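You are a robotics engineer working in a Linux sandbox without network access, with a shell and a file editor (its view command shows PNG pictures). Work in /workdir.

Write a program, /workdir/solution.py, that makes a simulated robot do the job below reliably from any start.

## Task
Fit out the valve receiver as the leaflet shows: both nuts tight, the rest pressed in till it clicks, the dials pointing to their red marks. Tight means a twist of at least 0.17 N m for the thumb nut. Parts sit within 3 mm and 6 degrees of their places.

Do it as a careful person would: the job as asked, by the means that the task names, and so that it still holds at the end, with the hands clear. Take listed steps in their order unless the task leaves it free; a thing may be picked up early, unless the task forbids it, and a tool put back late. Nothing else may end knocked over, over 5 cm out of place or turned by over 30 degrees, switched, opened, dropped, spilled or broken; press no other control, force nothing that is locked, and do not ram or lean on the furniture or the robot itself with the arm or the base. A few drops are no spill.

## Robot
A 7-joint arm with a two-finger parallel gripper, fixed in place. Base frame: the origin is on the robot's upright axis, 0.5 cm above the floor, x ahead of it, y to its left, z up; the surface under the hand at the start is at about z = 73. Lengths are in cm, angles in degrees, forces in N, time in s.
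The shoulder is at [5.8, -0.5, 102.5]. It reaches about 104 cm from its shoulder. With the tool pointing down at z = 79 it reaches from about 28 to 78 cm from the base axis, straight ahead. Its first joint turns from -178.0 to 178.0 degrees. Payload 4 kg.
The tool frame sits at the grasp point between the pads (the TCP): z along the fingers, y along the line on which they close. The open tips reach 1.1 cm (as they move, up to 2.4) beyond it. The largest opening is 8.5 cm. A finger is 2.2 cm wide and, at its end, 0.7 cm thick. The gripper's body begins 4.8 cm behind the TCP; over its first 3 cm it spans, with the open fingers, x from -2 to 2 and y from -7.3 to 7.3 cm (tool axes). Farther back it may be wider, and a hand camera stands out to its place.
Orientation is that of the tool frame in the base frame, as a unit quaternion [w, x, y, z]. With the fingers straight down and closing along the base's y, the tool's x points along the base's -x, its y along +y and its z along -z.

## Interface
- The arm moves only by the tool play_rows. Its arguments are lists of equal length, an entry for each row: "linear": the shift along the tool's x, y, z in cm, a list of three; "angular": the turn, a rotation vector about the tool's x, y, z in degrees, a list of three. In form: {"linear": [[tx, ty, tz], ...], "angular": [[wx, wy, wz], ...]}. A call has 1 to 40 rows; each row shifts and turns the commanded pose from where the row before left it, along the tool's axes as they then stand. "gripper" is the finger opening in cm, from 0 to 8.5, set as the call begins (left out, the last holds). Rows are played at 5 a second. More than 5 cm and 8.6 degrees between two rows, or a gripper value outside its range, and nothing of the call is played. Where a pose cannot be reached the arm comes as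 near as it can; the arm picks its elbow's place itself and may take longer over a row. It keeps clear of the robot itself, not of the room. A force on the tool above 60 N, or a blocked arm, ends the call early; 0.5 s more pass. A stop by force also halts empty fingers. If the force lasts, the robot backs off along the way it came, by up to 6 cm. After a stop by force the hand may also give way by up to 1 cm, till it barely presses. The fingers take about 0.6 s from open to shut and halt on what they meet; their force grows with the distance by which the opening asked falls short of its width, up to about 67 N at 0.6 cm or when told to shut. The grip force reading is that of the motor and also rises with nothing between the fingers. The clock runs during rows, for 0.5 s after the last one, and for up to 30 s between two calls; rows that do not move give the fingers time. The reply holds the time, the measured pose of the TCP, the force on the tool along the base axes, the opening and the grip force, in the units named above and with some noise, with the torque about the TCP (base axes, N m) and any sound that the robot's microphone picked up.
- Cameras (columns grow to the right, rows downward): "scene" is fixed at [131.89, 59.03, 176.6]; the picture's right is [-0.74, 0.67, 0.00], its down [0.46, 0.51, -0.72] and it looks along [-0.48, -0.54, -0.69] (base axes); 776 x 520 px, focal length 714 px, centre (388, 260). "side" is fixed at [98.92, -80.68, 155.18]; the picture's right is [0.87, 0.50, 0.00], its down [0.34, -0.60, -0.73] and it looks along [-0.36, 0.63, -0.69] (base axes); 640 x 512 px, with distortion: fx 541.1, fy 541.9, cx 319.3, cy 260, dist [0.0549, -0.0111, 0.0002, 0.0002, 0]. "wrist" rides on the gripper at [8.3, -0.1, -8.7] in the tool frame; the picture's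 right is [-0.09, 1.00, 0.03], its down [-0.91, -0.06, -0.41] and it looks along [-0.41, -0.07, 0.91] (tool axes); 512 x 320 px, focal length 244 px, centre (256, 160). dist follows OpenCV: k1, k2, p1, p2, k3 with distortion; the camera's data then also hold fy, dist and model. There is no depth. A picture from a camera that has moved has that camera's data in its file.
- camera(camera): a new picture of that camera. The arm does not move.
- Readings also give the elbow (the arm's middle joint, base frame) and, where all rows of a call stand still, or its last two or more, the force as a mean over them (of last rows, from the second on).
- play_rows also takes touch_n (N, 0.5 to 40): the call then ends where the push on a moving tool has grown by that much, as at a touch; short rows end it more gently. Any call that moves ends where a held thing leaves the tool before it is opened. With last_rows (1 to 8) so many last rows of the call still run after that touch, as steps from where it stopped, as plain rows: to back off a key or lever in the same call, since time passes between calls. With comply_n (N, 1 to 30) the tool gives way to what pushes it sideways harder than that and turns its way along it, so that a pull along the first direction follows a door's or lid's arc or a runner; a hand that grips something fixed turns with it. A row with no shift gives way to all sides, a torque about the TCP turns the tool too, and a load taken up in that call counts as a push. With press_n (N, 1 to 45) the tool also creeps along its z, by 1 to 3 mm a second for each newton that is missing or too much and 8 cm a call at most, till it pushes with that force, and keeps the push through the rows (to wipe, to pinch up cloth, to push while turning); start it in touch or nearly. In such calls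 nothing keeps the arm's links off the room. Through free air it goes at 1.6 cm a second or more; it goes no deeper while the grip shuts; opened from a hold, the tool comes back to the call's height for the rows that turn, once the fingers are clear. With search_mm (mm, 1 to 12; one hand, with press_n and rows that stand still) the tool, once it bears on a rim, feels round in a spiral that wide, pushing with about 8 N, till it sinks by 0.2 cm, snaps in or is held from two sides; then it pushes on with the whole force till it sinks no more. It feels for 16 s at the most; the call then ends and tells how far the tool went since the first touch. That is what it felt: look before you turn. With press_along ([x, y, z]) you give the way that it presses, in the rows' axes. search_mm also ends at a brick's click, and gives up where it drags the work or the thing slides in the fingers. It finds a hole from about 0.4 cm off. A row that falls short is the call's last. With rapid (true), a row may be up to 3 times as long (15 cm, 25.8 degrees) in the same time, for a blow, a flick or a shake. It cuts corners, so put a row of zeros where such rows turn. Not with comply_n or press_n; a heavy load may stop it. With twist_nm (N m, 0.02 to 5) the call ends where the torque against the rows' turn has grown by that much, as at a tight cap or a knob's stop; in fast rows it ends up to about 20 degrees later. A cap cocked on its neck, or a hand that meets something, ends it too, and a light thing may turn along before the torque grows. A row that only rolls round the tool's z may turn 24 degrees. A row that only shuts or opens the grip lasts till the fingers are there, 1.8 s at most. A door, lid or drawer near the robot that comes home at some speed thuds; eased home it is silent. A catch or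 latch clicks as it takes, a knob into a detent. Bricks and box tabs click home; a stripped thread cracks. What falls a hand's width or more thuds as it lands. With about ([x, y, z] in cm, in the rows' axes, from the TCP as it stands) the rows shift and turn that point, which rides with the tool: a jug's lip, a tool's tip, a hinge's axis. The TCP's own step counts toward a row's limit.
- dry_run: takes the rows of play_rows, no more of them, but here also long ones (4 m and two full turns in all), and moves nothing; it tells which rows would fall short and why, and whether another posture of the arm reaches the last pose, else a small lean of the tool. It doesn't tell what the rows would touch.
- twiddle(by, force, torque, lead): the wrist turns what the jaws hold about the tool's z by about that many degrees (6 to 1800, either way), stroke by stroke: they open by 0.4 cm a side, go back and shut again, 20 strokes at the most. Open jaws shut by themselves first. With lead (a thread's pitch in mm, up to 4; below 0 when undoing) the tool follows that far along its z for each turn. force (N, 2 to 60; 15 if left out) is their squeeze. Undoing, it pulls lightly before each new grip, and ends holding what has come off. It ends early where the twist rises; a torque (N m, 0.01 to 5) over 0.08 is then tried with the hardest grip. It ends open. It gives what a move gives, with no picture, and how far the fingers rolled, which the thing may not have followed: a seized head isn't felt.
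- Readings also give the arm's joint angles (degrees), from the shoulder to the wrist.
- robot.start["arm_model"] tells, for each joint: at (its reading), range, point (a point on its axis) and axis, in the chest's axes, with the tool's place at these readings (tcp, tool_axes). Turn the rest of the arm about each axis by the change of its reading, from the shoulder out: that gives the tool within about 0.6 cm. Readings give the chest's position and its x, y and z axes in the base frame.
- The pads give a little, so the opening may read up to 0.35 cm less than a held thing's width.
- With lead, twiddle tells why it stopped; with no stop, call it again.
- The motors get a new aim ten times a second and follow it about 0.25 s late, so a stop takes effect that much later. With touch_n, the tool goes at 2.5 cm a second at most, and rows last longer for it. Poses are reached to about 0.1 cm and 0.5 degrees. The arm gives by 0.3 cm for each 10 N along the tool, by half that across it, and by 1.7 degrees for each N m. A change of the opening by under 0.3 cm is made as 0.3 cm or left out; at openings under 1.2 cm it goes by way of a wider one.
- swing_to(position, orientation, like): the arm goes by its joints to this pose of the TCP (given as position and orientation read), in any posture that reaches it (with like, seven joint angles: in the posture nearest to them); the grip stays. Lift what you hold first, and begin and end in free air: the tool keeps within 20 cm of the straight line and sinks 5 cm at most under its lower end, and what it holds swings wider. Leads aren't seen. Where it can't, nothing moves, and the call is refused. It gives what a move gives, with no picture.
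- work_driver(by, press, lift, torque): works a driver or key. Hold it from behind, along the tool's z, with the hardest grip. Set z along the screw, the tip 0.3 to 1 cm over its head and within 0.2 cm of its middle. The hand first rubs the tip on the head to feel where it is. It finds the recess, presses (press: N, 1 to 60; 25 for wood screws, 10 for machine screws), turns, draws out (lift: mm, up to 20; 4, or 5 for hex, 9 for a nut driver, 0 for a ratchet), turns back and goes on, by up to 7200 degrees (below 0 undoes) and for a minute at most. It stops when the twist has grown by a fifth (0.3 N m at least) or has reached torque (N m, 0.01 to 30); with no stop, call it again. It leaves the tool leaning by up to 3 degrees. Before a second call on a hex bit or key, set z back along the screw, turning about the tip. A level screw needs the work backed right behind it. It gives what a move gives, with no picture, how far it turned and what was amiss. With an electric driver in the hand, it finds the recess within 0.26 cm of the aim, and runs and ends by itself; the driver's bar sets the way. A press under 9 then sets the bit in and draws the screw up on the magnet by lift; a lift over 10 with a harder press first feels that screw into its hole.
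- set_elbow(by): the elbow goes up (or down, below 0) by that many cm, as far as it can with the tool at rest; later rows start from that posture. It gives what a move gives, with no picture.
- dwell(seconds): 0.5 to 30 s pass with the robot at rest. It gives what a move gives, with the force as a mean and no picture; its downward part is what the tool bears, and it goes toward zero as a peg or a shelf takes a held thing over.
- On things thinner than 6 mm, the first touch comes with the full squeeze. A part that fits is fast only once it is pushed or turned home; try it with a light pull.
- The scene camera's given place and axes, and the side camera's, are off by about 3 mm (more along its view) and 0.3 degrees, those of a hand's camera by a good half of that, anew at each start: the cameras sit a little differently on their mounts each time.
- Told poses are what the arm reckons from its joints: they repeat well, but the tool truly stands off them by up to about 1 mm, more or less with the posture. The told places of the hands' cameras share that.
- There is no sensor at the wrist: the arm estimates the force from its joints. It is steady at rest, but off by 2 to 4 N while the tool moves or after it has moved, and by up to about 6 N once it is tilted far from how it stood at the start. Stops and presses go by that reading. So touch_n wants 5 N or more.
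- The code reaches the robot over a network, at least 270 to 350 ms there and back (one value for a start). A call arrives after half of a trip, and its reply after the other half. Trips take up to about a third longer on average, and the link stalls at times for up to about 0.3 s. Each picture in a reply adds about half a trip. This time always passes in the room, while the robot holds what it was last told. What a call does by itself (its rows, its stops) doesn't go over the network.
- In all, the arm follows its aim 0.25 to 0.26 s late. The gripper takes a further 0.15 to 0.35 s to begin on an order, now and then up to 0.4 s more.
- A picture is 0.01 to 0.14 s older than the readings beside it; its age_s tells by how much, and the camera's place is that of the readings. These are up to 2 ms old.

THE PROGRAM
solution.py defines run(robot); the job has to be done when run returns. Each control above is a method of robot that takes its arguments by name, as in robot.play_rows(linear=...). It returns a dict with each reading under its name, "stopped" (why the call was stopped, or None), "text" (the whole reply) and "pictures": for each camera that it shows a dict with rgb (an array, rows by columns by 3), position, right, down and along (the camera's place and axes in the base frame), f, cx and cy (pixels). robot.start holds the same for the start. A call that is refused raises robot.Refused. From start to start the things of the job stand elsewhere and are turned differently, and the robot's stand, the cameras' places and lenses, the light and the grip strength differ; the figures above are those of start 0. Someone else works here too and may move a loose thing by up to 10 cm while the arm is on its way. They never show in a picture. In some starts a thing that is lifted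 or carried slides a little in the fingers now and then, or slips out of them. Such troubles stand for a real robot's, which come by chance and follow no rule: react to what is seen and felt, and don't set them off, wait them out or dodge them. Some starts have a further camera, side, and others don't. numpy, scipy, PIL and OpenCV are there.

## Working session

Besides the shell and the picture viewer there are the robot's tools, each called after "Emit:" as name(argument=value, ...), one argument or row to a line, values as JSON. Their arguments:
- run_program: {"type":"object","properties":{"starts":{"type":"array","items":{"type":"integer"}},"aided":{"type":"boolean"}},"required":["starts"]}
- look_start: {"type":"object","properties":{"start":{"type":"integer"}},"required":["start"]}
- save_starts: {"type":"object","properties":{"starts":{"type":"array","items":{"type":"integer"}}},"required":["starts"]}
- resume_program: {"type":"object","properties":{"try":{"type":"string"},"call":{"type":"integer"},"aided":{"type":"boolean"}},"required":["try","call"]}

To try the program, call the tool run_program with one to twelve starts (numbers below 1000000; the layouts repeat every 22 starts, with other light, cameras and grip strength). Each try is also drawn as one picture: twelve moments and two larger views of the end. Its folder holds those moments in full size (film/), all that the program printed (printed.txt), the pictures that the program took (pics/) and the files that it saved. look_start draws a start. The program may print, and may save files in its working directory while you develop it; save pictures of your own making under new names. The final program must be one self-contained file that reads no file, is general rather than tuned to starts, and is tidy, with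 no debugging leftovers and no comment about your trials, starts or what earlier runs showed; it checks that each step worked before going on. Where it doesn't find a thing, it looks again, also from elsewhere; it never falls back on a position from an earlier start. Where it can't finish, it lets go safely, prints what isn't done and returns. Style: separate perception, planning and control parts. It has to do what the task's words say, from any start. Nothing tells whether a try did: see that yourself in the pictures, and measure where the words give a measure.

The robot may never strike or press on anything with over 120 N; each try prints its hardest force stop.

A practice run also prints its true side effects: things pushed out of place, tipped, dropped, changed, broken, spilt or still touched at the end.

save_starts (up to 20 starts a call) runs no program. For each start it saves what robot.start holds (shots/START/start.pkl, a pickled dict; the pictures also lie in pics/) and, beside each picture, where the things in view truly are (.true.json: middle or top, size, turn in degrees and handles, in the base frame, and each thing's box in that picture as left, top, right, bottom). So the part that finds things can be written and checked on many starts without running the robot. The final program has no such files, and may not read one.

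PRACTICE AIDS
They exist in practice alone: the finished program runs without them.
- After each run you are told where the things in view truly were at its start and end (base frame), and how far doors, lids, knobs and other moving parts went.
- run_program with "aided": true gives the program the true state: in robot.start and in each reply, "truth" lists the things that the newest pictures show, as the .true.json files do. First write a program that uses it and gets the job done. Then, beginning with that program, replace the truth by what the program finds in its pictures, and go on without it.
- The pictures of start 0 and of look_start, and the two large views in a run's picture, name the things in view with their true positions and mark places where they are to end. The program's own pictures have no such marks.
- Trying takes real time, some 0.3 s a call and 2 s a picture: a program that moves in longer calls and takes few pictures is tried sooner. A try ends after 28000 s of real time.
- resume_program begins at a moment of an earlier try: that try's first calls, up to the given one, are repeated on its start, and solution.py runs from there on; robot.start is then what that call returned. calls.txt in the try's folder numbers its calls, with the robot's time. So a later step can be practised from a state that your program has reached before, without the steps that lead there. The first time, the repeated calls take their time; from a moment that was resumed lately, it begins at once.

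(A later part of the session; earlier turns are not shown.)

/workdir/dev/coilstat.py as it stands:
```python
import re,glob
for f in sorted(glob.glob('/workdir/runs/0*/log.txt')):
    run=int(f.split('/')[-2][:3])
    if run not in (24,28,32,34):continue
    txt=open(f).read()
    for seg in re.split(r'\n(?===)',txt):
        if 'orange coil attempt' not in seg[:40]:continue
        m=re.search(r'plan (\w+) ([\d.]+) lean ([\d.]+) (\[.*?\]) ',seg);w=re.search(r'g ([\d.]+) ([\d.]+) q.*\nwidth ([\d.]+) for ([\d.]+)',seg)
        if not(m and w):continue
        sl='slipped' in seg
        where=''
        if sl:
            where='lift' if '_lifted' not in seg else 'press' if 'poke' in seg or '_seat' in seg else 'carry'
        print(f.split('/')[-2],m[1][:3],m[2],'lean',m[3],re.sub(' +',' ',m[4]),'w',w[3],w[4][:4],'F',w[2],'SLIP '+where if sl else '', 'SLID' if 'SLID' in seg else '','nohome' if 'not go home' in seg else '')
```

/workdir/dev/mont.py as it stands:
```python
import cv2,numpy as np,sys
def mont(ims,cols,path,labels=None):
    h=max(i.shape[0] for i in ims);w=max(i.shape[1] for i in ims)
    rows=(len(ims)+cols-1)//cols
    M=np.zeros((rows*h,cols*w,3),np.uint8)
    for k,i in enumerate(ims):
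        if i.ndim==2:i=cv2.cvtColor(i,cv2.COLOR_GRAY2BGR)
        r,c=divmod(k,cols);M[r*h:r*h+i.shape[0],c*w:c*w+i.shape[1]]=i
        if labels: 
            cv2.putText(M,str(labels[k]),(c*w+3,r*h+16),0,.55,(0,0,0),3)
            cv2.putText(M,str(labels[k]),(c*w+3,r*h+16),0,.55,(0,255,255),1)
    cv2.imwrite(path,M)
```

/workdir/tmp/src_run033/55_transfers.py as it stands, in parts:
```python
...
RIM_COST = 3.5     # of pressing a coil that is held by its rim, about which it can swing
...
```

Emit:
run_program(
  starts=[314,323,310,336,345],
  aided=true,
)

```text
start 314: the program crashed; ended at 804 s after 316 calls; force stops 0; side effects: wireless orange coil is still touched; picture: runs/037_start314/film.png
truly, at the start (base frame, cm): receiver cabinet middle [45.2, 47.0, 78.2], turned 136.0 degrees; iron transformer middle [20.8, 61.7, 76.8], turned 150.0 degrees; red valve middle [58.1, 31.4, 78.9], turned 36.0 degrees; gold valve middle [61.0, 10.2, 75.6], turned -165.0 degrees; silver valve middle [52.4, 27.0, 78.9], turned -129.0 degrees; green tuning coil middle [65.1, 24.2, 78.4], turned 138.0 degrees; orange tuning coil middle [70.2, 18.9, 74.8], turned -131.0 degrees; plug-in condenser middle [52.9, 22.3, 75.5], turned -9.0 degrees; plug-in condenser middle [74.1, 32.3, 74.9], turned 124.0 degrees; tuning dial middle [34.8, 61.6, 75.8], turned 150.0 degrees; tuning dial middle [16.0, 76.9, 75.1], turned -150.0 degrees; pilot light middle [62.2, 35.4, 76.6], turned 130.0 degrees; thumb nut middle [29.8, 44.6, 75.6], turned 116.0 degrees; thumb nut middle [27.9, 60.5, 75.6], turned -149.0 degrees; loudspeaker horn middle [23.8, 52.9, 80.1], turned -132.0 degrees; receiver leaflet middle [28.3, 27.3, 87.3], turned 138.0 degrees
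truly, at the end (base frame, cm): receiver cabinet middle [45.2, 47.0, 78.2], turned 136.0 degrees; iron transformer middle [20.8, 61.7, 76.8], turned 150.0 degrees; red valve middle [58.1, 31.4, 78.9], turned 36.0 degrees; gold valve middle [61.0, 10.2, 75.6], turned -165.0 degrees; silver valve middle [52.4, 27.0, 78.9], turned -129.0 degrees; green tuning coil middle [65.1, 24.2, 78.4], turned 138.0 degrees; orange tuning coil middle [82.3, 23.5, 83.7], turned -29.0 degrees; plug-in condenser middle [52.9, 22.3, 75.5], turned -9.0 degrees; plug-in condenser middle [74.1, 32.3, 74.9], turned 124.0 degrees; tuning dial middle [34.8, 61.6, 75.8], turned 150.0 degrees; tuning dial middle [16.0, 76.9, 75.1], turned -150.0 degrees; pilot light middle [62.2, 35.4, 76.6], turned 130.0 degrees; thumb nut middle [29.8, 44.6, 75.6], turned 116.0 degrees; thumb nut middle [27.9, 60.5, 75.6], turned -149.0 degrees; loudspeaker horn middle [23.8, 52.9, 80.1], turned -132.0 degrees; teal project board middle [43.5, 43.9, 76.4], turned 138.0 degrees
Setback with the orange coil: it slipped out of the fingers.
CAPPED 13
Traceback (most recent call last):
  File "solution.py", line 2804, in run
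    fitter.withdraw()
    ~~~~~~~~~~~~~~~^^
  File "solution.py", line 2790, in withdraw
    hand.release()
    ~~~~~~~~~~~~^^
  File "solution.py", line 2157, in release
    self.grip(stance.opening if stance else self.opening + 1)
    ~~~~~~~~~^^^^^^^^^^^^^^^^^^^^^^^^^^^^^^^^^^^^^^^^^^^^^^^^
  File "solution.py", line 2145, in grip
    self.play([STILL] * 2, gripper=np.clip(opening, 0, 8.5))
    ~~~~~~~~~^^^^^^^^^^^^^^^^^^^^^^^^^^^^^^^^^^^^^^^^^^^^^^^
  File "solution.py", line 2125, in play
    reply = self.robot.play_rows(linear=linear, angular=angular, **options)
  File "solution.py", line 2839, in call
    raise Capped
<run_path>.Capped

start 323: the program ran to its end; ended at 539 s after 225 calls; force stops 0; side effects: none; picture: runs/037_start323/film.png
truly, at the start (base frame, cm): receiver cabinet middle [61.1, 28.8, 78.1], turned 21.0 degrees; iron transformer middle [38.0, 47.8, 76.6], turned -44.0 degrees; red valve middle [68.3, -2.4, 76.2], turned -160.0 degrees; gold valve middle [67.8, 4.3, 78.8], turned -51.0 degrees; silver valve middle [63.8, 7.6, 78.8], turned 43.0 degrees; green tuning coil middle [76.0, 4.5, 78.3], turned -53.0 degrees; orange tuning coil middle [71.5, 7.2, 75.4], turned -60.0 degrees; plug-in condenser middle [75.9, 10.1, 75.3], turned -73.0 degrees; plug-in condenser middle [79.3, 21.5, 74.6], turned -16.0 degrees; tuning dial middle [52.4, 45.3, 75.7], turned -176.0 degrees; tuning dial middle [37.3, 61.2, 75.0], turned -165.0 degrees; pilot light middle [83.6, 10.2, 75.4], turned 8.0 degrees; thumb nut middle [50.9, 50.5, 75.5], turned 27.0 degrees; thumb nut middle [46.5, 53.6, 75.5], turned -91.0 degrees; loudspeaker horn middle [39.4, 39.0, 80.0], turned -141.0 degrees; receiver leaflet middle [41.1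, 11.9, 87.2], turned 130.0 degrees
truly, at the end (base frame, cm): receiver cabinet middle [61.1, 28.9, 78.1], turned 21.0 degrees; iron transformer middle [38.0, 47.8, 76.6], turned -44.0 degrees; red valve middle [68.4, -2.4, 76.2], turned -160.0 degrees; gold valve middle [62.2, 51.7, 75.5], turned 72.0 degrees; silver valve middle [63.9, 7.6, 78.8], turned 43.0 degrees; green tuning coil middle [76.0, 4.5, 78.3], turned -53.0 degrees; orange tuning coil middle [50.4, 26.8, 82.9], turned 21.0 degrees; plug-in condenser middle [76.0, 10.1, 75.3], turned -73.0 degrees; plug-in condenser middle [79.3, 21.5, 74.6], turned -16.0 degrees; tuning dial middle [52.4, 45.3, 75.7], turned -176.0 degrees; tuning dial middle [37.3, 61.2, 75.0], turned -165.0 degrees; pilot light middle [83.6, 10.2, 75.4], turned 7.0 degrees; thumb nut middle [50.9, 50.5, 75.5], turned 27.0 degrees; thumb nut middle [46.5, 53.6, 75.5], turned -91.0 degrees; loudspeaker horn middle [39.4, 39.0, 80.0], turned -141.0 degrees; receiver leaflet middle [41.1, 11.9, 87.2], turned 130.0 degrees
Setback with the orange coil: there is no way to take it.
Setback with the orange coil: there is no way to take it.
Setback with the orange coil: it slipped out of the fingers.

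start 310: the program ran to its end; ended at 347 s after 155 calls; force stops 0; side effects: none; picture: runs/037_start310/film.png
truly, at the start (base frame, cm): receiver cabinet middle [70.9, -8.3, 77.7], turned -15.0 degrees; iron transformer middle [41.9, 23.5, 75.7], turned 174.0 degrees; red valve middle [53.6, -46.5, 75.0], turned -46.0 degrees; gold valve middle [46.1, -56.5, 75.0], turned -21.0 degrees; silver valve middle [48.9, -27.4, 78.5], turned 90.0 degrees; green tuning coil middle [55.8, -39.2, 78.0], turned 90.0 degrees; orange tuning coil middle [60.2, -28.8, 75.5], turned 173.0 degrees; plug-in condenser middle [60.4, -37.4, 74.9], turned 125.0 degrees; plug-in condenser middle [62.5, 26.7, 74.9], turned 29.0 degrees; tuning dial middle [66.8, 10.9, 75.2], turned -75.0 degrees; tuning dial middle [62.5, 21.7, 75.2], turned 46.0 degrees; pilot light middle [59.1, -44.5, 74.1], turned 101.0 degrees; thumb nut middle [58.9, 8.7, 75.1], turned -81.0 degrees; thumb nut middle [66.5, -35.9, 75.1], turned -92.0 degrees; loudspeaker horn middle [51.0, 6.3, 77.4], turned 1.0 degrees; receiver leaflet middle [33.1, -8.4, 86.7], turned 90.0 degrees
truly, at the end (base frame, cm): receiver cabinet middle [70.9, -8.3, 77.7], turned -15.0 degrees; iron transformer middle [41.9, 23.5, 75.7], turned 174.0 degrees; red valve middle [53.6, -46.5, 75.0], turned -46.0 degrees; gold valve middle [46.3, -61.6, 75.0], turned -22.0 degrees; silver valve middle [48.9, -27.4, 78.5], turned 90.0 degrees; green tuning coil middle [55.8, -39.2, 78.0], turned 90.0 degrees; orange tuning coil middle [60.6, -3.5, 83.2], turned 165.0 degrees; plug-in condenser middle [60.4, -37.4, 74.9], turned 125.0 degrees; plug-in condenser middle [62.6, 26.7, 74.9], turned 29.0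 degrees; tuning dial middle [66.8, 10.9, 75.2], turned -75.0 degrees; tuning dial middle [62.5, 21.7, 75.2], turned 46.0 degrees; pilot light middle [59.1, -44.5, 74.1], turned 101.0 degrees; thumb nut middle [58.9, 8.7, 75.1], turned -81.0 degrees; thumb nut middle [66.5, -35.9, 75.1], turned -92.0 degrees; loudspeaker horn middle [51.0, 6.3, 77.4], turned 1.0 degrees; teal project board middle [55.7, -8.4, 75.8], turned 90.0 degrees
Setback with the orange coil: it slipped out of the fingers.

start 336: the program ran to its end; ended at 266 s after 126 calls; force stops 0; side effects: none; picture: runs/037_start336/film.png
truly, at the start (base frame, cm): receiver cabinet middle [45.2, 47.0, 78.2], turned 136.0 degrees; iron transformer middle [20.8, 61.7, 76.8], turned 150.0 degrees; red valve middle [58.3, 31.6, 78.9], turned 36.0 degrees; gold valve middle [59.1, 10.1, 75.6], turned -150.0 degrees; silver valve middle [52.4, 27.0, 78.9], turned -129.0 degrees; green tuning coil middle [65.1, 24.2, 78.4], turned 138.0 degrees; orange tuning coil middle [69.9, 18.9, 75.0], turned -131.0 degrees; plug-in condenser middle [52.9, 22.2, 75.5], turned -10.0 degrees; plug-in condenser middle [74.3, 32.0, 75.2], turned 125.0 degrees; tuning dial middle [34.8, 61.6, 75.8], turned 150.0 degrees; tuning dial middle [16.0, 76.9, 75.1], turned -150.0 degrees; pilot light middle [62.2, 35.4, 76.6], turned 130.0 degrees; thumb nut middle [29.8, 44.6, 75.6], turned 116.0 degrees; thumb nut middle [27.9, 60.5, 75.6], turned -149.0 degrees; loudspeaker horn middle [23.8, 52.9, 80.1], turned -132.0 degrees; receiver leaflet middle [28.3, 27.3, 87.3], turned 138.0 degrees
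truly, at the end (base frame, cm): receiver cabinet middle [45.3, 46.9, 78.2], turned 136.0 degrees; iron transformer middle [20.8, 61.7, 76.8], turned 150.0 degrees; red valve middle [58.4, 31.7, 78.9], turned 36.0 degrees; gold valve middle [59.1, 10.1, 75.6], turned -150.0 degrees; silver valve middle [52.4, 27.0, 78.9], turned -129.0 degrees; green tuning coil middle [65.1, 24.2, 78.4], turned 138.0 degrees; orange tuning coil middle [51.7, 38.2, 83.1], turned -44.0 degrees; plug-in condenser middle [52.9, 22.2, 75.5], turned -10.0 degrees; plug-in condenser middle [74.3, 32.0, 75.2], turned 125.0 degrees; tuning dial middle [34.8, 61.6, 75.8], turned 150.0 degrees; tuning dial middle [16.0, 76.9, 75.1], turned -150.0 degrees; pilot light middle [62.2, 35.4, 76.6], turned 130.0 degrees; thumb nut middle [29.8, 44.6, 75.6], turned 116.0 degrees; thumb nut middle [27.9, 60.5, 75.6], turned -149.0 degrees; loudspeaker horn middle [23.9, 52.9, 80.1], turned -132.0 degrees; teal project board middle [43.5, 43.9, 76.4], turned 138.0 degrees

start 345: the program crashed; ended at 801 s after 397 calls; force stops 0; side effects: none; picture: runs/037_start345/film.png
truly, at the start (base frame, cm): receiver cabinet middle [61.1, 28.9, 78.1], turned 21.0 degrees; iron transformer middle [37.9, 47.8, 76.6], turned -44.0 degrees; red valve middle [68.8, -2.0, 76.2], turned 131.0 degrees; gold valve middle [67.8, 4.3, 78.8], turned -51.0 degrees; silver valve middle [63.8, 7.6, 78.8], turned 43.0 degrees; green tuning coil middle [76.0, 4.5, 78.3], turned -53.0 degrees; orange tuning coil middle [70.6, 7.7, 75.4], turned -52.0 degrees; plug-in condenser middle [75.9, 10.1, 75.3], turned -73.0 degrees; plug-in condenser middle [79.8, 21.5, 74.6], turned -45.0 degrees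; tuning dial middle [52.4, 45.3, 75.7], turned -176.0 degrees; tuning dial middle [37.3, 61.2, 75.0], turned -165.0 degrees; pilot light middle [83.5, 10.2, 75.4], turned 8.0 degrees; thumb nut middle [50.9, 50.5, 75.5], turned 27.0 degrees; thumb nut middle [46.5, 53.6, 75.5], turned -91.0 degrees; loudspeaker horn middle [39.4, 39.0, 80.0], turned -141.0 degrees; receiver leaflet middle [41.1, 11.9, 87.2], turned 130.0 degrees
truly, at the end (base frame, cm): receiver cabinet middle [61.1, 28.9, 78.1], turned 21.0 degrees; iron transformer middle [37.9, 47.8, 76.6], turned -44.0 degrees; red valve middle [68.8, -2.0, 76.2], turned 131.0 degrees; gold valve middle [67.8, 4.3, 78.8], turned -51.0 degrees; silver valve middle [63.8, 7.6, 78.8], turned 43.0 degrees; green tuning coil middle [76.0, 4.5, 78.3], turned -53.0 degrees; orange tuning coil middle [70.6, 7.7, 75.4], turned -52.0 degrees; plug-in condenser middle [75.9, 10.1, 75.3], turned -73.0 degrees; plug-in condenser middle [79.8, 21.5, 74.6], turned -45.0 degrees; tuning dial middle [52.4, 45.3, 75.7], turned -176.0 degrees; tuning dial middle [37.3, 61.2, 75.0], turned -165.0 degrees; pilot light middle [83.5, 10.2, 75.4], turned 8.0 degrees; thumb nut middle [50.9, 50.5, 75.5], turned 27.0 degrees; thumb nut middle [46.5, 53.6, 75.5], turned -91.0 degrees; loudspeaker horn middle [39.4, 39.0, 80.0], turned -141.0 degrees; purple t-shirt middle [18.9, 58.5, 77.3], its own corners (two of the hem, then the upper outer ends) [[24.6, 63.5, 74.1], [19.6, 59.0, 74.1], [10.0, 63.5, 74.1], [28.9, 56.3, 74.1]], the middle of its top edge [10.0, 54.0, 74.3], 21% lying open
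Setback with the orange coil: it is not where it seemed to be.
Setback with the orange coil: it is nowhere to be seen.
CAPPED 13
Traceback (most recent call last):
  File "solution.py", line 2804, in run
    fitter.withdraw()
    ~~~~~~~~~~~~~~~^^
  File "solution.py", line 2791, in withdraw
    hand.move(hand.arm.raised(hand.tool, max(self.bench.table + 32 - hand.tool.t[2], 0)))
    ~~~~~~~~~^^^^^^^^^^^^^^^^^^^^^^^^^^^^^^^^^^^^^^^^^^^^^^^^^^^^^^^^^^^^^^^^^^^^^^^^^^^^
  File "solution.py", line 2135, in move
    stopped = self.play(rows_between(self.tool, goal, step, angle), **options)
  File "solution.py", line 2125, in play
    reply = self.robot.play_rows(linear=linear, angular=angular, **options)
  File "solution.py", line 2839, in call
    raise Capped
<run_path>.Capped
```

```bash
cd /workdir; for s in 314 323 310 336 345; do echo "--- $s"; python dev/brief.py 037_$s; done; sed -i 's/(24,28,32,34)/map(int,__import__("sys").argv[1:])/' dev/coilstat.py; python dev/coilstat.py 37 | cut -c1-100; grep -h "^laying\|^hold\|pad edge\|^width\|^hover shift" runs/037_start314/log.txt | tr -s ' ' | cut -c1-110
```

```text
--- 314
orange coil#1 c46 t59: d002 q1.22; relay 8.0/0; L0.1; TROUBLE it slipped out of the fingers;
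orange coil#2 c64 t118: d005s q1.17; d006 q1.27; relay 8.1/0; L0.0;
orange coil#3 c94 t198: d009 q1.15; relay 4.3/57; L1.0;
orange coil#4 c117 t250: d012 q1.06; relay 4.3/57; L1.1;
orange coil#5 c142 t322: d015 q0.96; relay 4.3/57; L2.0;
orange coil#6 c166 t397: d018 q1.11; relay 4.8/57; L2.0; REFUSED;
orange coil#7 c193 t478: d021 q1.03; relay 5.0/57; L1.0;
orange coil#8 c221 t551: d024 q1.07; relay 4.9/57; L1.1;
orange coil#9 c246 t620: d027 q1.10; relay 4.5/57; L1.8;
orange coil#10 c271 t693: d030 q0.96; relay 4.9/57; L1.2;
orange coil#11 c297 t755: d033 q1.12; relay 4.5/57; L2.3;
--- 323
orange coil#1 c48 t59: d002 q1.13; TROUBLE there is no way to take it;
orange coil#4 c54 t84: d003 q1.19; d004 q0.71; relay 3.2/33; L0.6; TROUBLE there is no way to take it;
orange coil#7 c82 t177: d007 q0.97; relay 8.0/0; L0.0;
orange coil#8 c105 t235: d010 q1.09; relay 4.2/57; L1.2; REFUSED;
orange coil#9 c131 t302: d013 q1.01; relay 4.3/57; L1.8; HEARD thud; TROUBLE it slipped out of the fingers;
orange coil#10 c151 t350: d016s q0.92; d017 q0.76; relay 3.7/14; L1.0; P1; P1;
orange coil#11 c189 t457: d023 q0.63; direct 0.4/24; S0.3/25; CAB(-0.1 0.4 -0.1 -0.2 s0.44); P1; CLICK40; d028
--- 310
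orange coil#1 c46 t65: d002 q0.97; relay 8.4/19; L0.1; TROUBLE it slipped out of the fingers;
orange coil#2 c67 t132: d005s q1.10; d006 q1.14; relay 8.1/15; L0.1;
orange coil#3 c96 t198: d009 q1.12; relay 4.4/57; L1.1; P1;
orange coil#4 c125 t274: d014 q0.39; direct 0.0/0; S0.0/2; P1; CLICK20; d019
--- 336
orange coil#1 c46 t57: d002 q1.19; relay 8.0/9; L0.2;
orange coil#2 c68 t128: d005 q1.18; relay 4.5/57; L1.3; REFUSED; P1;
orange coil#3 c99 t207: d010 q0.65; direct 0.0/0; S0.0/1; P1; CLICK; d015
--- 345
!swing by rows
orange coil#1 c94 t151: d003 lost; d004s q0.47; CAB(0.0 0.1 -0.0 -0.2 s0.09); !cabinet lost; d006 lost; d007s lost; d008s lost; d009s q0.17; d010 lost; TROUBLE it is not where it seemed to be;
orange coil#4 c226 t464: d011s lost; d012s lost; d013s lost; TROUBLE it is nowhere to be seen;
orange coil#9 c324 t663: d014s lost; d015s lost; REFUSED; !swing by rows; REFUSED; !swing by rows; REFUSED; !swing by rows; REFUSED; !swing by rows; REFUSED; !swing by rows; REFUSED; !swing by rows; REFUSED; !swing by rows;
037_start310 rel 8.4 lean 19.0 [0. 0. 2.14] w 3.92 4.2 F 17.2 SLIP carry  
037_start310 rel 8.1 lean 15.0 [0.75 0. 1.89] w 4.12 4.2 F 17.4   
037_start310 rel 4.4 lean 57.0 [-0.75 -0. 2.14] w 4.12 4.2 F 17.3   
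037_start310 dir 0.0 lean 0.0 [0. 0. 1.15] w 1.36 1.4 F 45.9   
037_start314 rel 8.0 lean 0.0 [0. 0. 1.92] w 3.88 4.0 F 23.0 SLIP carry  
037_start314 rel 8.1 lean 0.0 [-0.4 -0. 1.92] w 3.88 4.0 F 22.7   
037_start314 rel 4.3 lean 57.0 [-0.75 -0. 1.92] w 3.88 4.0 F 23.1   
037_start314 rel 4.3 lean 57.0 [-0.4 -0. 1.92] w 3.88 4.0 F 23.2   
037_start314 rel 4.3 lean 57.0 [-0.75 -0. 1.92] w 3.88 4.0 F 23.1   
037_start314 rel 4.8 lean 57.0 [-0.75 -0. 1.92] w 3.88 4.0 F 22.8   
037_start314 rel 5.0 lean 57.0 [-0.75 -0. 1.92] w 3.88 4.0 F 23.2   
037_start314 rel 4.9 lean 57.0 [-0.75 -0. 2.17] w 3.88 4.0 F 46.8   
037_start314 rel 4.5 lean 57.0 [-0.75 -0. 1.92] w 3.88 4.0 F 46.8   
037_start314 rel 4.9 lean 57.0 [-0.75 -0. 2.17] w 3.88 4.0 F 46.5   
037_start314 rel 4.5 lean 57.0 [-0.4 -0. 1.92] w 3.88 4.0 F 46.8   
037_start323 rel 3.2 lean 33.0 [-0.4 -0. 1.74] w 3.26 3.4 F 39.5   
037_start323 rel 8.0 lean 0.0 [0.4 0. 1.92] w 3.87 4.0 F 18.2   
037_start323 rel 4.2 lean 57.0 [-0.75 -0. 1.92] w 3.87 4.0 F 18.5   
037_start323 rel 4.3 lean 57.0 [-0.75 -0. 1.92] w 3.87 4.0 F 18.7 SLIP carry  
037_start323 rel 3.7 lean 14.0 [0.4 0. 1.85] w 1.28 1.4 F 40.1   
037_start323 dir 0.4 lean 24.0 [0. 0. 1.15] w 1.31 1.4 F 39.2   
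037_start336 rel 8.0 lean 9.0 [0. 0. 1.92] w 3.86 4.0 F 17.8   
037_start336 rel 4.5 lean 57.0 [-0.75 -0. 2.17] w 3.86 4.0 F 17.2   
037_start336 dir 0.0 lean 0.0 [0. 0. 1.15] w 1.29 1.4 F 62.6   
hover shift [0.04 0.02 0.01]
width 3.88 for 4.0 arrived True
hold q 0.38 [-0.01 0. 0. ] [-0.34 -0.5 0.28] other 0.38 [-0.05 -0. 0.03] [-0.54 -0.27 0.3 ] 
laying 0.1 [71.69 16.16 74.67] [ 0. -1. 0.]
hover shift [-0.02 -0.03 0.01]
width 3.88 for 4.0 arrived True
hold q 0.64 [ 0.05 -0.01 0.02] [ 0.07 0.57 -0.44] other 0.63 [ 0.08 -0.01 -0.03] [ 0.08 0.55 -0.45] 
laying 0.0 [71.7 16.19 74.66] [0. 1. 0.]
hover shift [0.03 0.01 0.01]
width 3.88 for 4.0 arrived True
hold q 0.92 [ 0.01 -0.01 0. ] [0.03 1.75 0.18] other 0.90 [-0.01 -0.01 0.05] [0.08 2.16 0.36] 
laying 1.0 [80.15 22.61 74.72] [0. 1. 0.]
hover shift [0.02 0.02 0.02]
width 3.88 for 4.0 arrived True
hold q 0.87 [-0.07 -0.01 -0.02] [ 0.26 1.26 -0.28] other 0.87 [-0.1 -0.01 0.03] [ 0.35 1.59 -0.2 ] 
laying 1.1 [83.97 25.88 74.77] [0. 1. 0.]
hover shift [ 0.07 -0.05 0.02]
width 3.88 for 4.0 arrived True
hold q 0.92 [-0.05 -0. -0.03] [-0.3 1.26 -0. ] other 0.92 [-0.08 -0. 0.02] [-0.33 1.56 -0.01] 
laying 2.0 [72.67 15.78 74.71] [0. 1. 0.]
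hover shift [0.04 0.04 0.02]
width 3.88 for 4.0 arrived True
hold q 0.90 [-0.01 0. -0.01] [-0.12 1.42 0. ] other 0.89 [-0.03 -0. 0.03] [-0.14 1.85 0.07] 
laying 2.0 [71.8 14.73 74.69] [0. 1. 0.]
hover shift [0.04 0.04 0.02]
width 3.88 for 4.0 arrived True
hold q 0.91 [-0. -0. -0.01] [ 0.06 1.87 -0.06] other 0.90 [ 0.02 -0. -0.05] [ 0.03 2.3 -0.1 ] 
laying 1.0 [38.1 74.37 74.74] [0. 1. 0.]
hover shift [ 0.05 -0.02 0.02]
width 3.88 for 4.0 arrived True
hold q 0.86 [-0.03 -0. -0.01] [ 0.08 1.53 -0.05] other 0.86 [-0.02 -0. -0.05] [0.2 2.07 0.08] 
laying 1.1 [80.42 20.67 74.61] [0. 1. 0.]
hover shift [ 0.08 -0.01 0.02]
width 3.88 for 4.0 arrived True
hold q 0.96 [ 0.09 -0.01 0.05] [-0.32 0.88 -0.02] other 0.96 [ 0.07 -0.01 0.1 ] [-0.35 1. -0.02] 
laying 1.8 [73.22 44.4 74.71] [0. 1. 0.]
hover shift [-0. 0.07 0.02]
width 3.88 for 4.0 arrived True
hold q 0.93 [-0. -0. -0.01] [ 0.38 1.54 -0.12] other 0.92 [ 0.01 -0. -0.06] [ 0.35 1.96 -0.15] 
laying 1.2 [83.02 25.17 74.5 ] [0. 1. 0.]
hover shift [0.04 0.01 0.02]
width 3.88 for 4.0 arrived True
hold q 0.89 [0.01 0. 0.01] [ 0.73 1.22 -0.8 ] other 0.88 [-0.02 0. 0.07] [ 0.71 1.42 -0.89] 
laying 2.3 [82.55 27.13 74.79] [0. 1. 0.]
```

```bash
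cd /workdir
ls runs/037_start345/*.jpg | head -8; grep -v "^   \. " runs/037_start345/log.txt | grep -i "orange\|refit\|d00[1-6]" | head -14 | tr -s ' ' | cut -c1-150; sed -n '/^def quality/,/^def squeezed/p' src/40_perception.py
```

```text
runs/037_start345/d001_survey.jpg
runs/037_start345/d002_survey.jpg
runs/037_start345/d003_inspect_orangecoil.jpg
runs/037_start345/d004_search_orangecoil.jpg
runs/037_start345/d005_lost.jpg
runs/037_start345/d006_inspect_orangecoil.jpg
runs/037_start345/d007_search_orangecoil.jpg
runs/037_start345/d008_search_orangecoil.jpg
 orange coil q 0.00 
 orange coil q 0.43 true-est [-5.15 41.41 -2.21] tilt 91/5 yaw -52.0/-143
== orange coil attempt 1 call 94 t 151 cpu 27 wall 154
refit -0.36 search 0.00
d003_inspect_orangecoil not found
d004_search_orangecoil q 0.47 true-est [ 8.84 38.01 -0.97] tilt 91/65 yaw -52.0/32
 orange coil q 0.43 true-est [ 8.84 38.01 -0.97] tilt 91/65 yaw -52.0/32
refit -0.41 search 0.00
d006_inspect_orangecoil not found
d007_search_orangecoil not found
d008_search_orangecoil not found
d009_search_orangecoil q 0.17 true-est [-7.86 36.91 -1.45] tilt 91/0 yaw -52.0/-139
refit -0.26 search 0.00
d010_inspect_orangecoil not found
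def quality(shape, pose, views, screens=()):
    """How well the views bear out a shape at a pose: about 1 for a clear find, about 0 for nothing."""
    total = weight = 0.0
    for view in views:
        tracing = Tracing(shape, pose, view, screens)
        if len(tracing.points) > 5:
            colours = rough_scores(shape, pose.R[None], pose(shape.middle)[None], [view])[0, 0]
            total += tracing.share * (1.2 * tracing.evidence(pose) + 0.3 * colours + 0.4 * tracing.contrast(pose))
            weight += tracing.share
    return total / max(weight + 0.1, 1.0)


@dataclass
class Hold:
    """How a part sits in the hand: its pose and the pinch's middle in the tool frame."""
    pose: Pose
    contact: np.ndarray
    width: float
    cost: float
    expected: Pose = None
    doubt: float = 3.0    # by how many degrees the part may be tipped from where it is expected


def squeezed(part, hold):
```

View /workdir/runs/037_start345/d003_inspect_orangecoil.jpg

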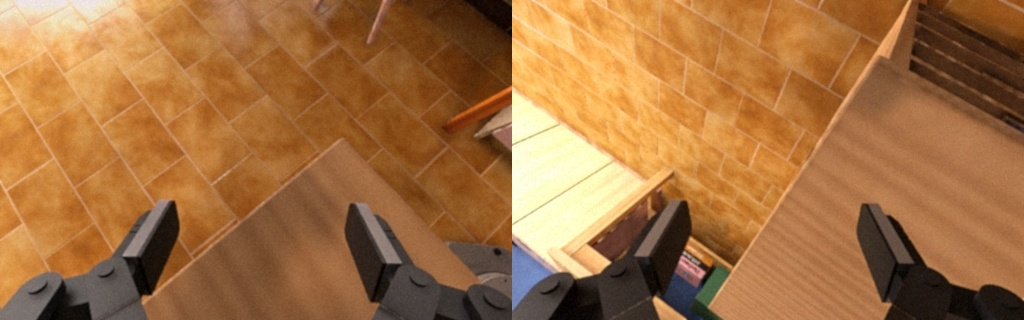

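```bash
cd /workdir && sed -n '1,/^def quality/p' src/40_perception.py | sed -n '5,100p' | grep -v '^$' | head -0; sed -n '/    def standing/,/    def confirm/p' src/40_perception.py; grep -n '"orange"\|"table"\|"bakelite"\|"brown"' src/20_models.py; grep -n "^FOUND\|^CLEAR\|FOUND, " src/40_perception.py | head -3
```

```text
    def standing(self, part, sockets, views, centre, radius):
        """The (quality, pose, views) of a part that stands in one of these holders or seats, for those near a point."""
        for pose in sockets:
            middle = pose(part.shape.middle)
            if norm((middle - centre)[:2]) < radius and (seen := self.views_of(middle, views, self.screens(part, middle))):
                yield *self.fitted(part, pose, seen), seen

    def is_free(self, part, pose):
        """Whether a part could be at a pose without being inside something else."""
        points = pose(part.shape.skin(0.5)[0])
        points = points[points[:, 2] > points[:, 2].min() + 0.4]
        return not any(shape.holds(placed.inverse(points), margin).mean() > 0.3 for shape, placed, margin in [
            (self.holder_shape, self.board, 0.15), *[(*body, 0.3) for body in self.screens(part)]])

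    def places(self, part, cue, views, grid, count):
        """Where over a grid of points, on the table or on the cabinet, one of the part's materials shows."""
        x, y, _ = np.moveaxis(self.leaflet.inverse(grid), -1, 0)
        on_cabinet = grid[0, 0, 2] > self.table + 3
        open_table = (self.over_cabinet(grid) == on_cabinet) & ((np.abs(x) > 21) | (y < 0.5)) & (
            cv2.blur(vote_map(views, "purple", grid + Z), (5, 5)) < -0.2)
        rests, key = self.resting(part, cue)
        known = self.screens()[int(on_cabinet):] + [(self.holder_shape, self.board)] * (cue in ("amber", "brass", "yellow"))
        finds = []
        for height in {round(rest(key)[2] + 0.5 + extra) for rest, extra in [(rests[0], 1), *product(rests, [0])]}:
            votes = np.maximum(vote_map(views, cue, grid + Z * height, known, self.table_outline), -0.2) + 0.2
            finds += peaks(votes * open_table, grid + Z * height, min(0.55 * part.shape.radius, 2.2))
        return strongest(finds, 1.5, count)

    def find_parts(self, parts, views, centre, half, on_cabinet=False, fallen=None):
        """Looks for these parts round a point, the large ones first and the clearest finds first."""
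        height = self.cabinet.t[2] - 0.4 if on_cabinet else self.table + 0.4
        grid = Pose(self.board.R, (*centre[:2], height))(level_grid((0, 0, 0), half, 0.5))
        for part in parts:
            part.pose, part.quality = None, 0.0
        tried = {}
        leaning = next((list(self.askew(part, views, grid)) for part in parts if part.kind is fallen), [])
        for size, needed in ((3.5, CLEAR), (2.5, CLEAR), (0, CLEAR), (2.5, FOUND), (0, FOUND)):
            wanted = [part for part in parts if part.pose is None and part.shape.radius > size * self.scale]
            finds = []
            for kind, part in {part.kind: part for part in wanted}.items():
                sockets = [self.seat(part)] if on_cabinet and kind is fallen else self.holders(kind)
                finds += [(kind, *find) for find in self.standing(part, sockets, views, centre, norm(np.ones(2) * half))]
                finds += [(kind, *find) for find in leaning if kind is fallen]
                for cue in kind.cues:
                    for point in self.places(part, cue, views, grid, 4 if needed == CLEAR else 12):
                        if (kind, cue, *point) not in tried:
                            tried[kind, cue, *point] = list(self.candidates(part, views, cue, point))
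                        finds += [(kind, *find) for find in tried[kind, cue, *point]]
            for kind, mark, pose, seen in sorted(finds, key=lambda find: -find[1]):
                part = next((part for part in wanted if part.kind is kind and part.pose is None), None)
                if part and mark > needed - 0.15 and self.is_free(part, pose):
                    mark, pose = self.sharpen(part, pose, seen, self.screens(part, pose(part.shape.middle)))
                    if mark > needed:
                        part.pose, part.quality = pose, mark

    def find_table(self, views):
        """The outline of the wood round the board."""
        grid = Pose(self.board.R, (*self.board.t[:2], self.table))(level_grid((0, 0, 0), (70, 45), 1.0))
        wood = sum(np.pad(view.table / 50 - 1, 1)[view.cells(view.project(grid))] * view.shows(grid) for view in views)
        beside_board = (np.abs(self.board.inverse(grid))[..., :2] < self.board_shape.bounds[1, :2] + 5).all(-1)
        areas = cv2.connectedComponents(cv2.morphologyEx(((wood > 0) | beside_board).astype(np.uint8),
                                                         cv2.MORPH_OPEN, np.ones((3, 3))))[1]
        inside = grid[areas == areas[70, 45]]
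        self.table_outline = inside[ConvexHull(inside[:, :2]).vertices]

    def find_fixtures(self, views):
        """Finds all but the parts."""
        if not self.find_board(views):
            return False
        self.find_table(views)
        self.find_leaflet(views)
        self.find_cloth(views)
        if not self.find_cabinet(views):
            return False
        self.headroom = 14
        return True

    def recheck(self, parts, views):
        """Measures anew those of some parts that the views show; one that is no longer there counts as lost."""
        for part in parts:
            screens = self.screens(part, part.middle)
            if len(seen := self.views_of(part.middle, views, screens)) > 1:
                part.last_seen = part.middle
                part.quality, pose = self.sharpen(part, part.pose, seen, screens)
                log('neighbour', part.kind.name, '%.2f' % part.quality)  #dbg
                part.pose = pose if part.quality > GONE else None

    def refit(self, part, views):
        """Finds a part anew in close views of the place where it was, and its neighbours with it."""
        part.last_seen = middle = part.middle
        self.recheck(self.neighbours(part, 6), views)
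        mark, pose = self.sharpen(part, part.pose, views, self.screens(part, middle))
        self.find_parts([part], views, middle, 4 if mark > CLEAR else 14, self.over_cabinet(middle))
        log('refit %.2f search %.2f' % (mark, part.quality))  #dbg
        if mark > max(part.quality, FOUND):
            part.pose, part.quality = pose, mark
        if part.quality < 0.9:
            mark, pose = self.tumbled(part, part.middle if part.pose else middle, views, self.screens(part, middle))
            log('tumbled %.2f' % mark)  #dbg
            if mark > max(part.quality + 0.03, FOUND) and self.is_free(part, pose):
                part.pose, part.quality = pose, mark
        self.find_parts([other for other in self.lost if other is not part], views, middle, 12)
        if part.pose and (holder := self.holder_at(part.kind, part.pose)):
            part.pose = part.pose.shifted(Z * (holder.t - part.pose.t))
        if part.pose and part.kind in VALVES:
            if socket := self.socket_of(part):
                part.pose = Pose(turn_onto(socket.axis, part.pose.axis) @ socket.R, part.pose.t)
            else:
                part.pose = fit_roll(part.shape, part.pose, views)

    def socket_of(self, part):
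        """The holder or seat in which a part stands, if any."""
        return self.seat(part) if self.is_in_seat(part) else self.holder_at(part.kind, part.pose)

    def hides_turn(self, part):
        """Whether it cannot be seen how a part is turned: so it is with a valve that stands on its pins."""
        return part.kind in VALVES and part.pose.axis[2] > 0.7 and not self.socket_of(part)

    def confirm(self, part, view):
15:    "brown": [((0, 29), (0.45, 0.95), (0.12, 0.48))],
20:    "orange": [((15, 40), (0.55, 1), (0.5, 1)), ((12, 30), (0.42, 1), (0.85, 1))],
25:    "table": [((10, 62), (0.2, 0.85), (0.4, 1))],
112:    return [lathe(["brown"] + [colour] * 3 + ["mirror"] * 3, profile)] + pins(FOUR_PINS)
118:    return [ring, box("brown", (2.9, 1.4, 1.25))] + eyes + pins(TWO_PINS)
141:    return [lathe("brown", [(2.48, 0), (2.48, 0.12), (1.35, 0.5), (1.15, 2.12)], sides=32),
205:DIAL = Kind("dial", dial_solids(), ["brown"], 360, [X * 123, X * 180], [Z * a for a in range(12, 360, 12)],
212:COILS = ORANGE_COIL, GREEN_COIL = coil("orange", 2.1), coil("green", 2.7)
8:GONE, FOUND, CLEAR = 0.15, 0.35, 0.6
```

```bash
cd /workdir/dev && sed -n '60,200p' lib.py | grep -n "^def " ; cat why.py | head -20
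```

```text
7:def bench(s):
13:def unplain(d):
17:def bench_of(d):
22:def records(run,s,name='views'):
28:def rec(run,s,n):
31:def starts_of(run):return sorted(int(d.split('start')[1]) for d in glob.glob(f'/workdir/runs/{run:03d}_start*'))
32:def sheet(ims,C=6,path='/workdir/tmp/a.png'):
35:def tag(im,text):
37:def key_of(kind):return {'orange coil':'orange','green coil':'green','pilot light':'pilot','thumb nut':'nut'}.get(kind.name,kind.name)
from lib import *
from collections import defaultdict
import lib;lib._DBG['file']=sys.stdout
for a in sys.argv[1:]:
    run,s,n=map(int,a.replace(':','_').split('_'))
    B,p,V,r=rec(run,s,n);arm=Arm({'chest position':r['state']['shoulder']-6*X})
    P=Planner(arm,B,p);G=P.firm;src=P.site(p.pose,G)
    d=B.seat(p).inverse(arm.shoulder)
    print('==',a,p.kind.name,'seat %.0f h%.0f'%(norm(d[:2]),heading(d)),'src dist %.0f'%norm((p.middle-arm.shoulder)[:2]),'up',p.pose.R[2],'on board',B.board.inverse(p.middle).round(1),'cab',B.cabinet.inverse(p.middle).round(1),'relay %.1f'%P.relays[0][0])
    for name,S in(('goal',P.goal),('src',src)):
        g=defaultdict(dict)
        for i in np.flatnonzero(np.isfinite(S.all_costs)):
            ax=S.pose.R.T@S.tools.R[i][:,2];lean=round(angle_between(ax,-Z));h=round(heading(-ax)/30)*30%360 if lean%180 else 0
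            g[lean][h]=min(g[lean].get(h,99),S.all_costs[i]+G.costs[i%len(G.costs)])
        print(name,' | '.join(f'L{k}: '+','.join(f'{h}({c:.1f})' for h,c in sorted(v.items())) for k,v in sorted(g.items())))
    T=P.taking();print('plan','direct' if T.direct else 'relay',T.cost)
```

```bash
cd /workdir && ls src && wc -l src/*.py && cat tmp/x.py && cat dev/lib.py
```

```text
10_geometry.py
20_models.py
30_vision.py
40_perception.py
50_space.py
55_transfers.py
58_groping.py
60_control.py
65_scout.py
70_job.py
90_dbg.py
   296 src/10_geometry.py
   234 src/20_models.py
   328 src/30_vision.py
   564 src/40_perception.py
   177 src/50_space.py
   398 src/55_transfers.py
    43 src/58_groping.py
   270 src/60_control.py
   128 src/65_scout.py
   369 src/70_job.py
   118 src/90_dbg.py
  2925 total
CAP, ONLY = 800, (8,)
"""exec the src files into this module"""
import os
os.environ['OMP_NUM_THREADS']='1';os.environ['OPENBLAS_NUM_THREADS']='1'
import glob,sys,time,pickle
sys.path.insert(0,'/workdir/dev')
for _f in sorted(glob.glob('/workdir/src/*.py')): exec(compile(open(_f).read(),_f,'exec'))
import data as D
from mont import mont
def draw(view,items,k=2,centre=None,half=None,out=None,dots=False):
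    """overlay (shape,pose) items; optional crop round a 3D centre"""
    if centre is not None:
        u=view.project(np.array(centre));h=half*view.focal/norm(centre-view.camera.t);k=out/2/h;off=out/2-k*u;size=(out,out)
    else: off=np.array([k/2-.5]*2);size=tuple(int(x*k) for x in view.size)
    im=cv2.warpAffine(view.rgb[...,::-1].copy(),np.array([[k,0,off[0]],[0,k,off[1]]]),size,flags=cv2.INTER_CUBIC)
    for n,(sh,po) in enumerate(items):
        P,S,M,C=sh.outline(po.inverse(view.camera.t));ok=view.shows(po(P))
        for a,b,o in zip(view.project(po(P-S*.25))*k+off,view.project(po(P+S*.25))*k+off,ok):
            if max(abs(a).max(),abs(b).max())<5000:cv2.line(im,tuple((a*16).astype(int)),tuple((b*16).astype(int)),(255,0,255) if o else (0,255,0),1,cv2.LINE_AA,4)
    return im
def tool_of(r):
    q=r['orientation'];return Pose(Rotation.from_quat([q[1],q[2],q[3],q[0]]).as_matrix(),r['position'])
def told_mount(s):
    S=D.start(s);return tool_of(S).inverse@View(S['pictures']['wrist']).camera
_cache={}
def load(s,run='00[56]'):
    """-> list of (name, View), truth, scale"""
    L=D.log(s,run);W=[l for l in L if l[0]!='scene']
    M=calibrate_mount(told_mount(s),[w[1] for w in W[:8]],8.52)
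    T=D.truth(L);cab=D.get(T,'cabinet') or D.get(D.truth(D.log(s)),'cabinet')
    V=[(l[0],View(l[1],M,8.52) if l[0]!='scene' else View(l[1])) for l in L]
    for (n,v),l in zip(V,L):v.truth=l[2];v.name=n
    return [v for n,v in V],T,(cab[0]['size'][0]+cab[0]['size'][1])/46
def param_fit(fn,par,inst,free=None,reaches=(3,2,2,1.5,1.5,1.2,1.2),scale_sd=1e-4,spacing=.25,damp=.15):
    """inst: list of [pose,views,scale]; par dict updated in place"""
    free=free or list(par)
    for reach in reaches:
        n=len(free);H=np.eye(n)/damp**2;g=np.zeros(n);sup=[]
        sh=Shape(fn(par),1,spacing);eps=1e-6
        shs=[Shape(fn({**par,k:par[k]+eps}),1,spacing) for k in free]
        for x in shs:x.hides=lambda p,e:sh._last
        oh=sh.hides
        def hid(p,e): sh._last=oh(p,e);return sh._last
        sh.hides=hid
        back=[]
        for I in inst:
            pose,views,s=I;J=[];r=[];w=[];ll=0
            for v in views:
                eye=pose.inverse(v.camera.t)/s
                P,S,M,C=sh.outline(eye);keep=v.shows(pose(P*s))
                if keep.sum()<3:continue
                try:dP=np.stack([(x.outline(eye)[0]-P)/eps for x in shs],1)[keep]*s@pose.R.T
                except Exception as e:continue
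                t=Tracing.__new__(Tracing);t.view=v;t.points=P[keep]*s;t.spans=S[keep]*s;t.trust=np.where(C[keep],.4,1);t.materials=M[keep]
                m,ra,le,cl=t.match(pose,reach);Q=pose(t.points)-pose.t
                J.append(np.c_[ra,np.radians(np.cross(Q,ra)),dot(ra,Q),dot(dP,ra[:,None])]);r.append(m)
                wd=max(.5*reach,.8);w.append(le*cl/(1+(m/wd)**2)**2/wd**2);ll+=le.sum()
            if not J:continue
            J=np.vstack(J);r=np.concatenate(r);w=np.concatenate(w);A=(J.T*w)@J;b=(J.T*w)@r;sup.append(w.sum()*wd**2/ll)
            A[:7,:7]+=np.diag(np.array([.3,.3,.3,3,3,3,scale_sd])**-2.);Ai=np.linalg.inv(A[:7,:7])
            H+=A[7:,7:]-A[7:,:7]@Ai@A[:7,7:];g+=b[7:]-A[7:,:7]@Ai@b[:7];back.append((I,Ai,A[:7,7:],b[:7]))
        d=np.linalg.solve(H,g)
        for k,x in zip(free,d):par[k]+=x
        for I,Ai,B,b in back:
            x=Ai@(b-B@d);I[0]=Pose(turn(x[3:6])@I[0].R,I[0].t+x[:3]);I[2]*=1+x[6]
    print({k:round(float(par[k]),3) for k in par},'support',np.round(np.mean(sup),3))
def bench(s):
    d=pickle.load(open(f'/workdir/tmp/bench{s}.pkl','rb'));B=Bench();P=[p and Pose(*p) for p in d['poses']]
    B.board,B.cabinet,B.leaflet=P[:3];B.set_scale(d['scale']);B.cloth=d['cloth'];B.table_outline=d['table_outline']
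    for p,q in zip(B.parts,P[3:]):p.pose=q
    B.headroom=0
    return B
def unplain(d):
    v=View.__new__(View);v.rgb=cv2.imdecode(d['rgb'],1);v.focal=d['f'];v.centre=d['centre'];v.camera=Pose(*d['camera']);v.opening=d['opening'];v.size=np.array(v.rgb.shape[1::-1]);v.votes={}
    if d['tool']:v.tool=Pose(*d['tool'])
    return v
def bench_of(d):
    B=Bench();P=[p and Pose(*p) for p in d['poses']]
    B.board,B.cabinet,B.leaflet=P[:3];B.set_scale(d['scale']);B.cloth=d['cloth'];B.table_outline=d['table_outline'];B.headroom=0
    for p,q,s in zip(B.parts,P[3:],d['seats']):p.pose=q;p.seated=bool(s)
    return B
def records(run,s,name='views'):
    out=[]
    with open(f'/workdir/runs/{run:03d}_start{s}/{name}.pkl','rb') as f:
        while True:
            try:out.append(pickle.load(f))
            except EOFError:return out
def rec(run,s,n):
    r=[r for r in records(run,s) if r['name'].startswith(f'd{n:03d}')][0];B=bench_of(r['state'])
    return B,(B.parts[r['part']] if r['part'] is not None else None),[unplain(v) for v in r['views']],r
def starts_of(run):return sorted(int(d.split('start')[1]) for d in glob.glob(f'/workdir/runs/{run:03d}_start*'))
def sheet(ims,C=6,path='/workdir/tmp/a.png'):
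    ims=list(ims);C=min(C,len(ims));ims+=[ims[0]*0]*(-len(ims)%C)
    cv2.imwrite(path,np.vstack([np.hstack(ims[k:k+C]) for k in range(0,len(ims),C)]))
def tag(im,text):
    cv2.putText(im,text,(3,14),0,.45,(0,255,255),1,cv2.LINE_AA);return im
def key_of(kind):return {'orange coil':'orange','green coil':'green','pilot light':'pilot','thumb nut':'nut'}.get(kind.name,kind.name)
```

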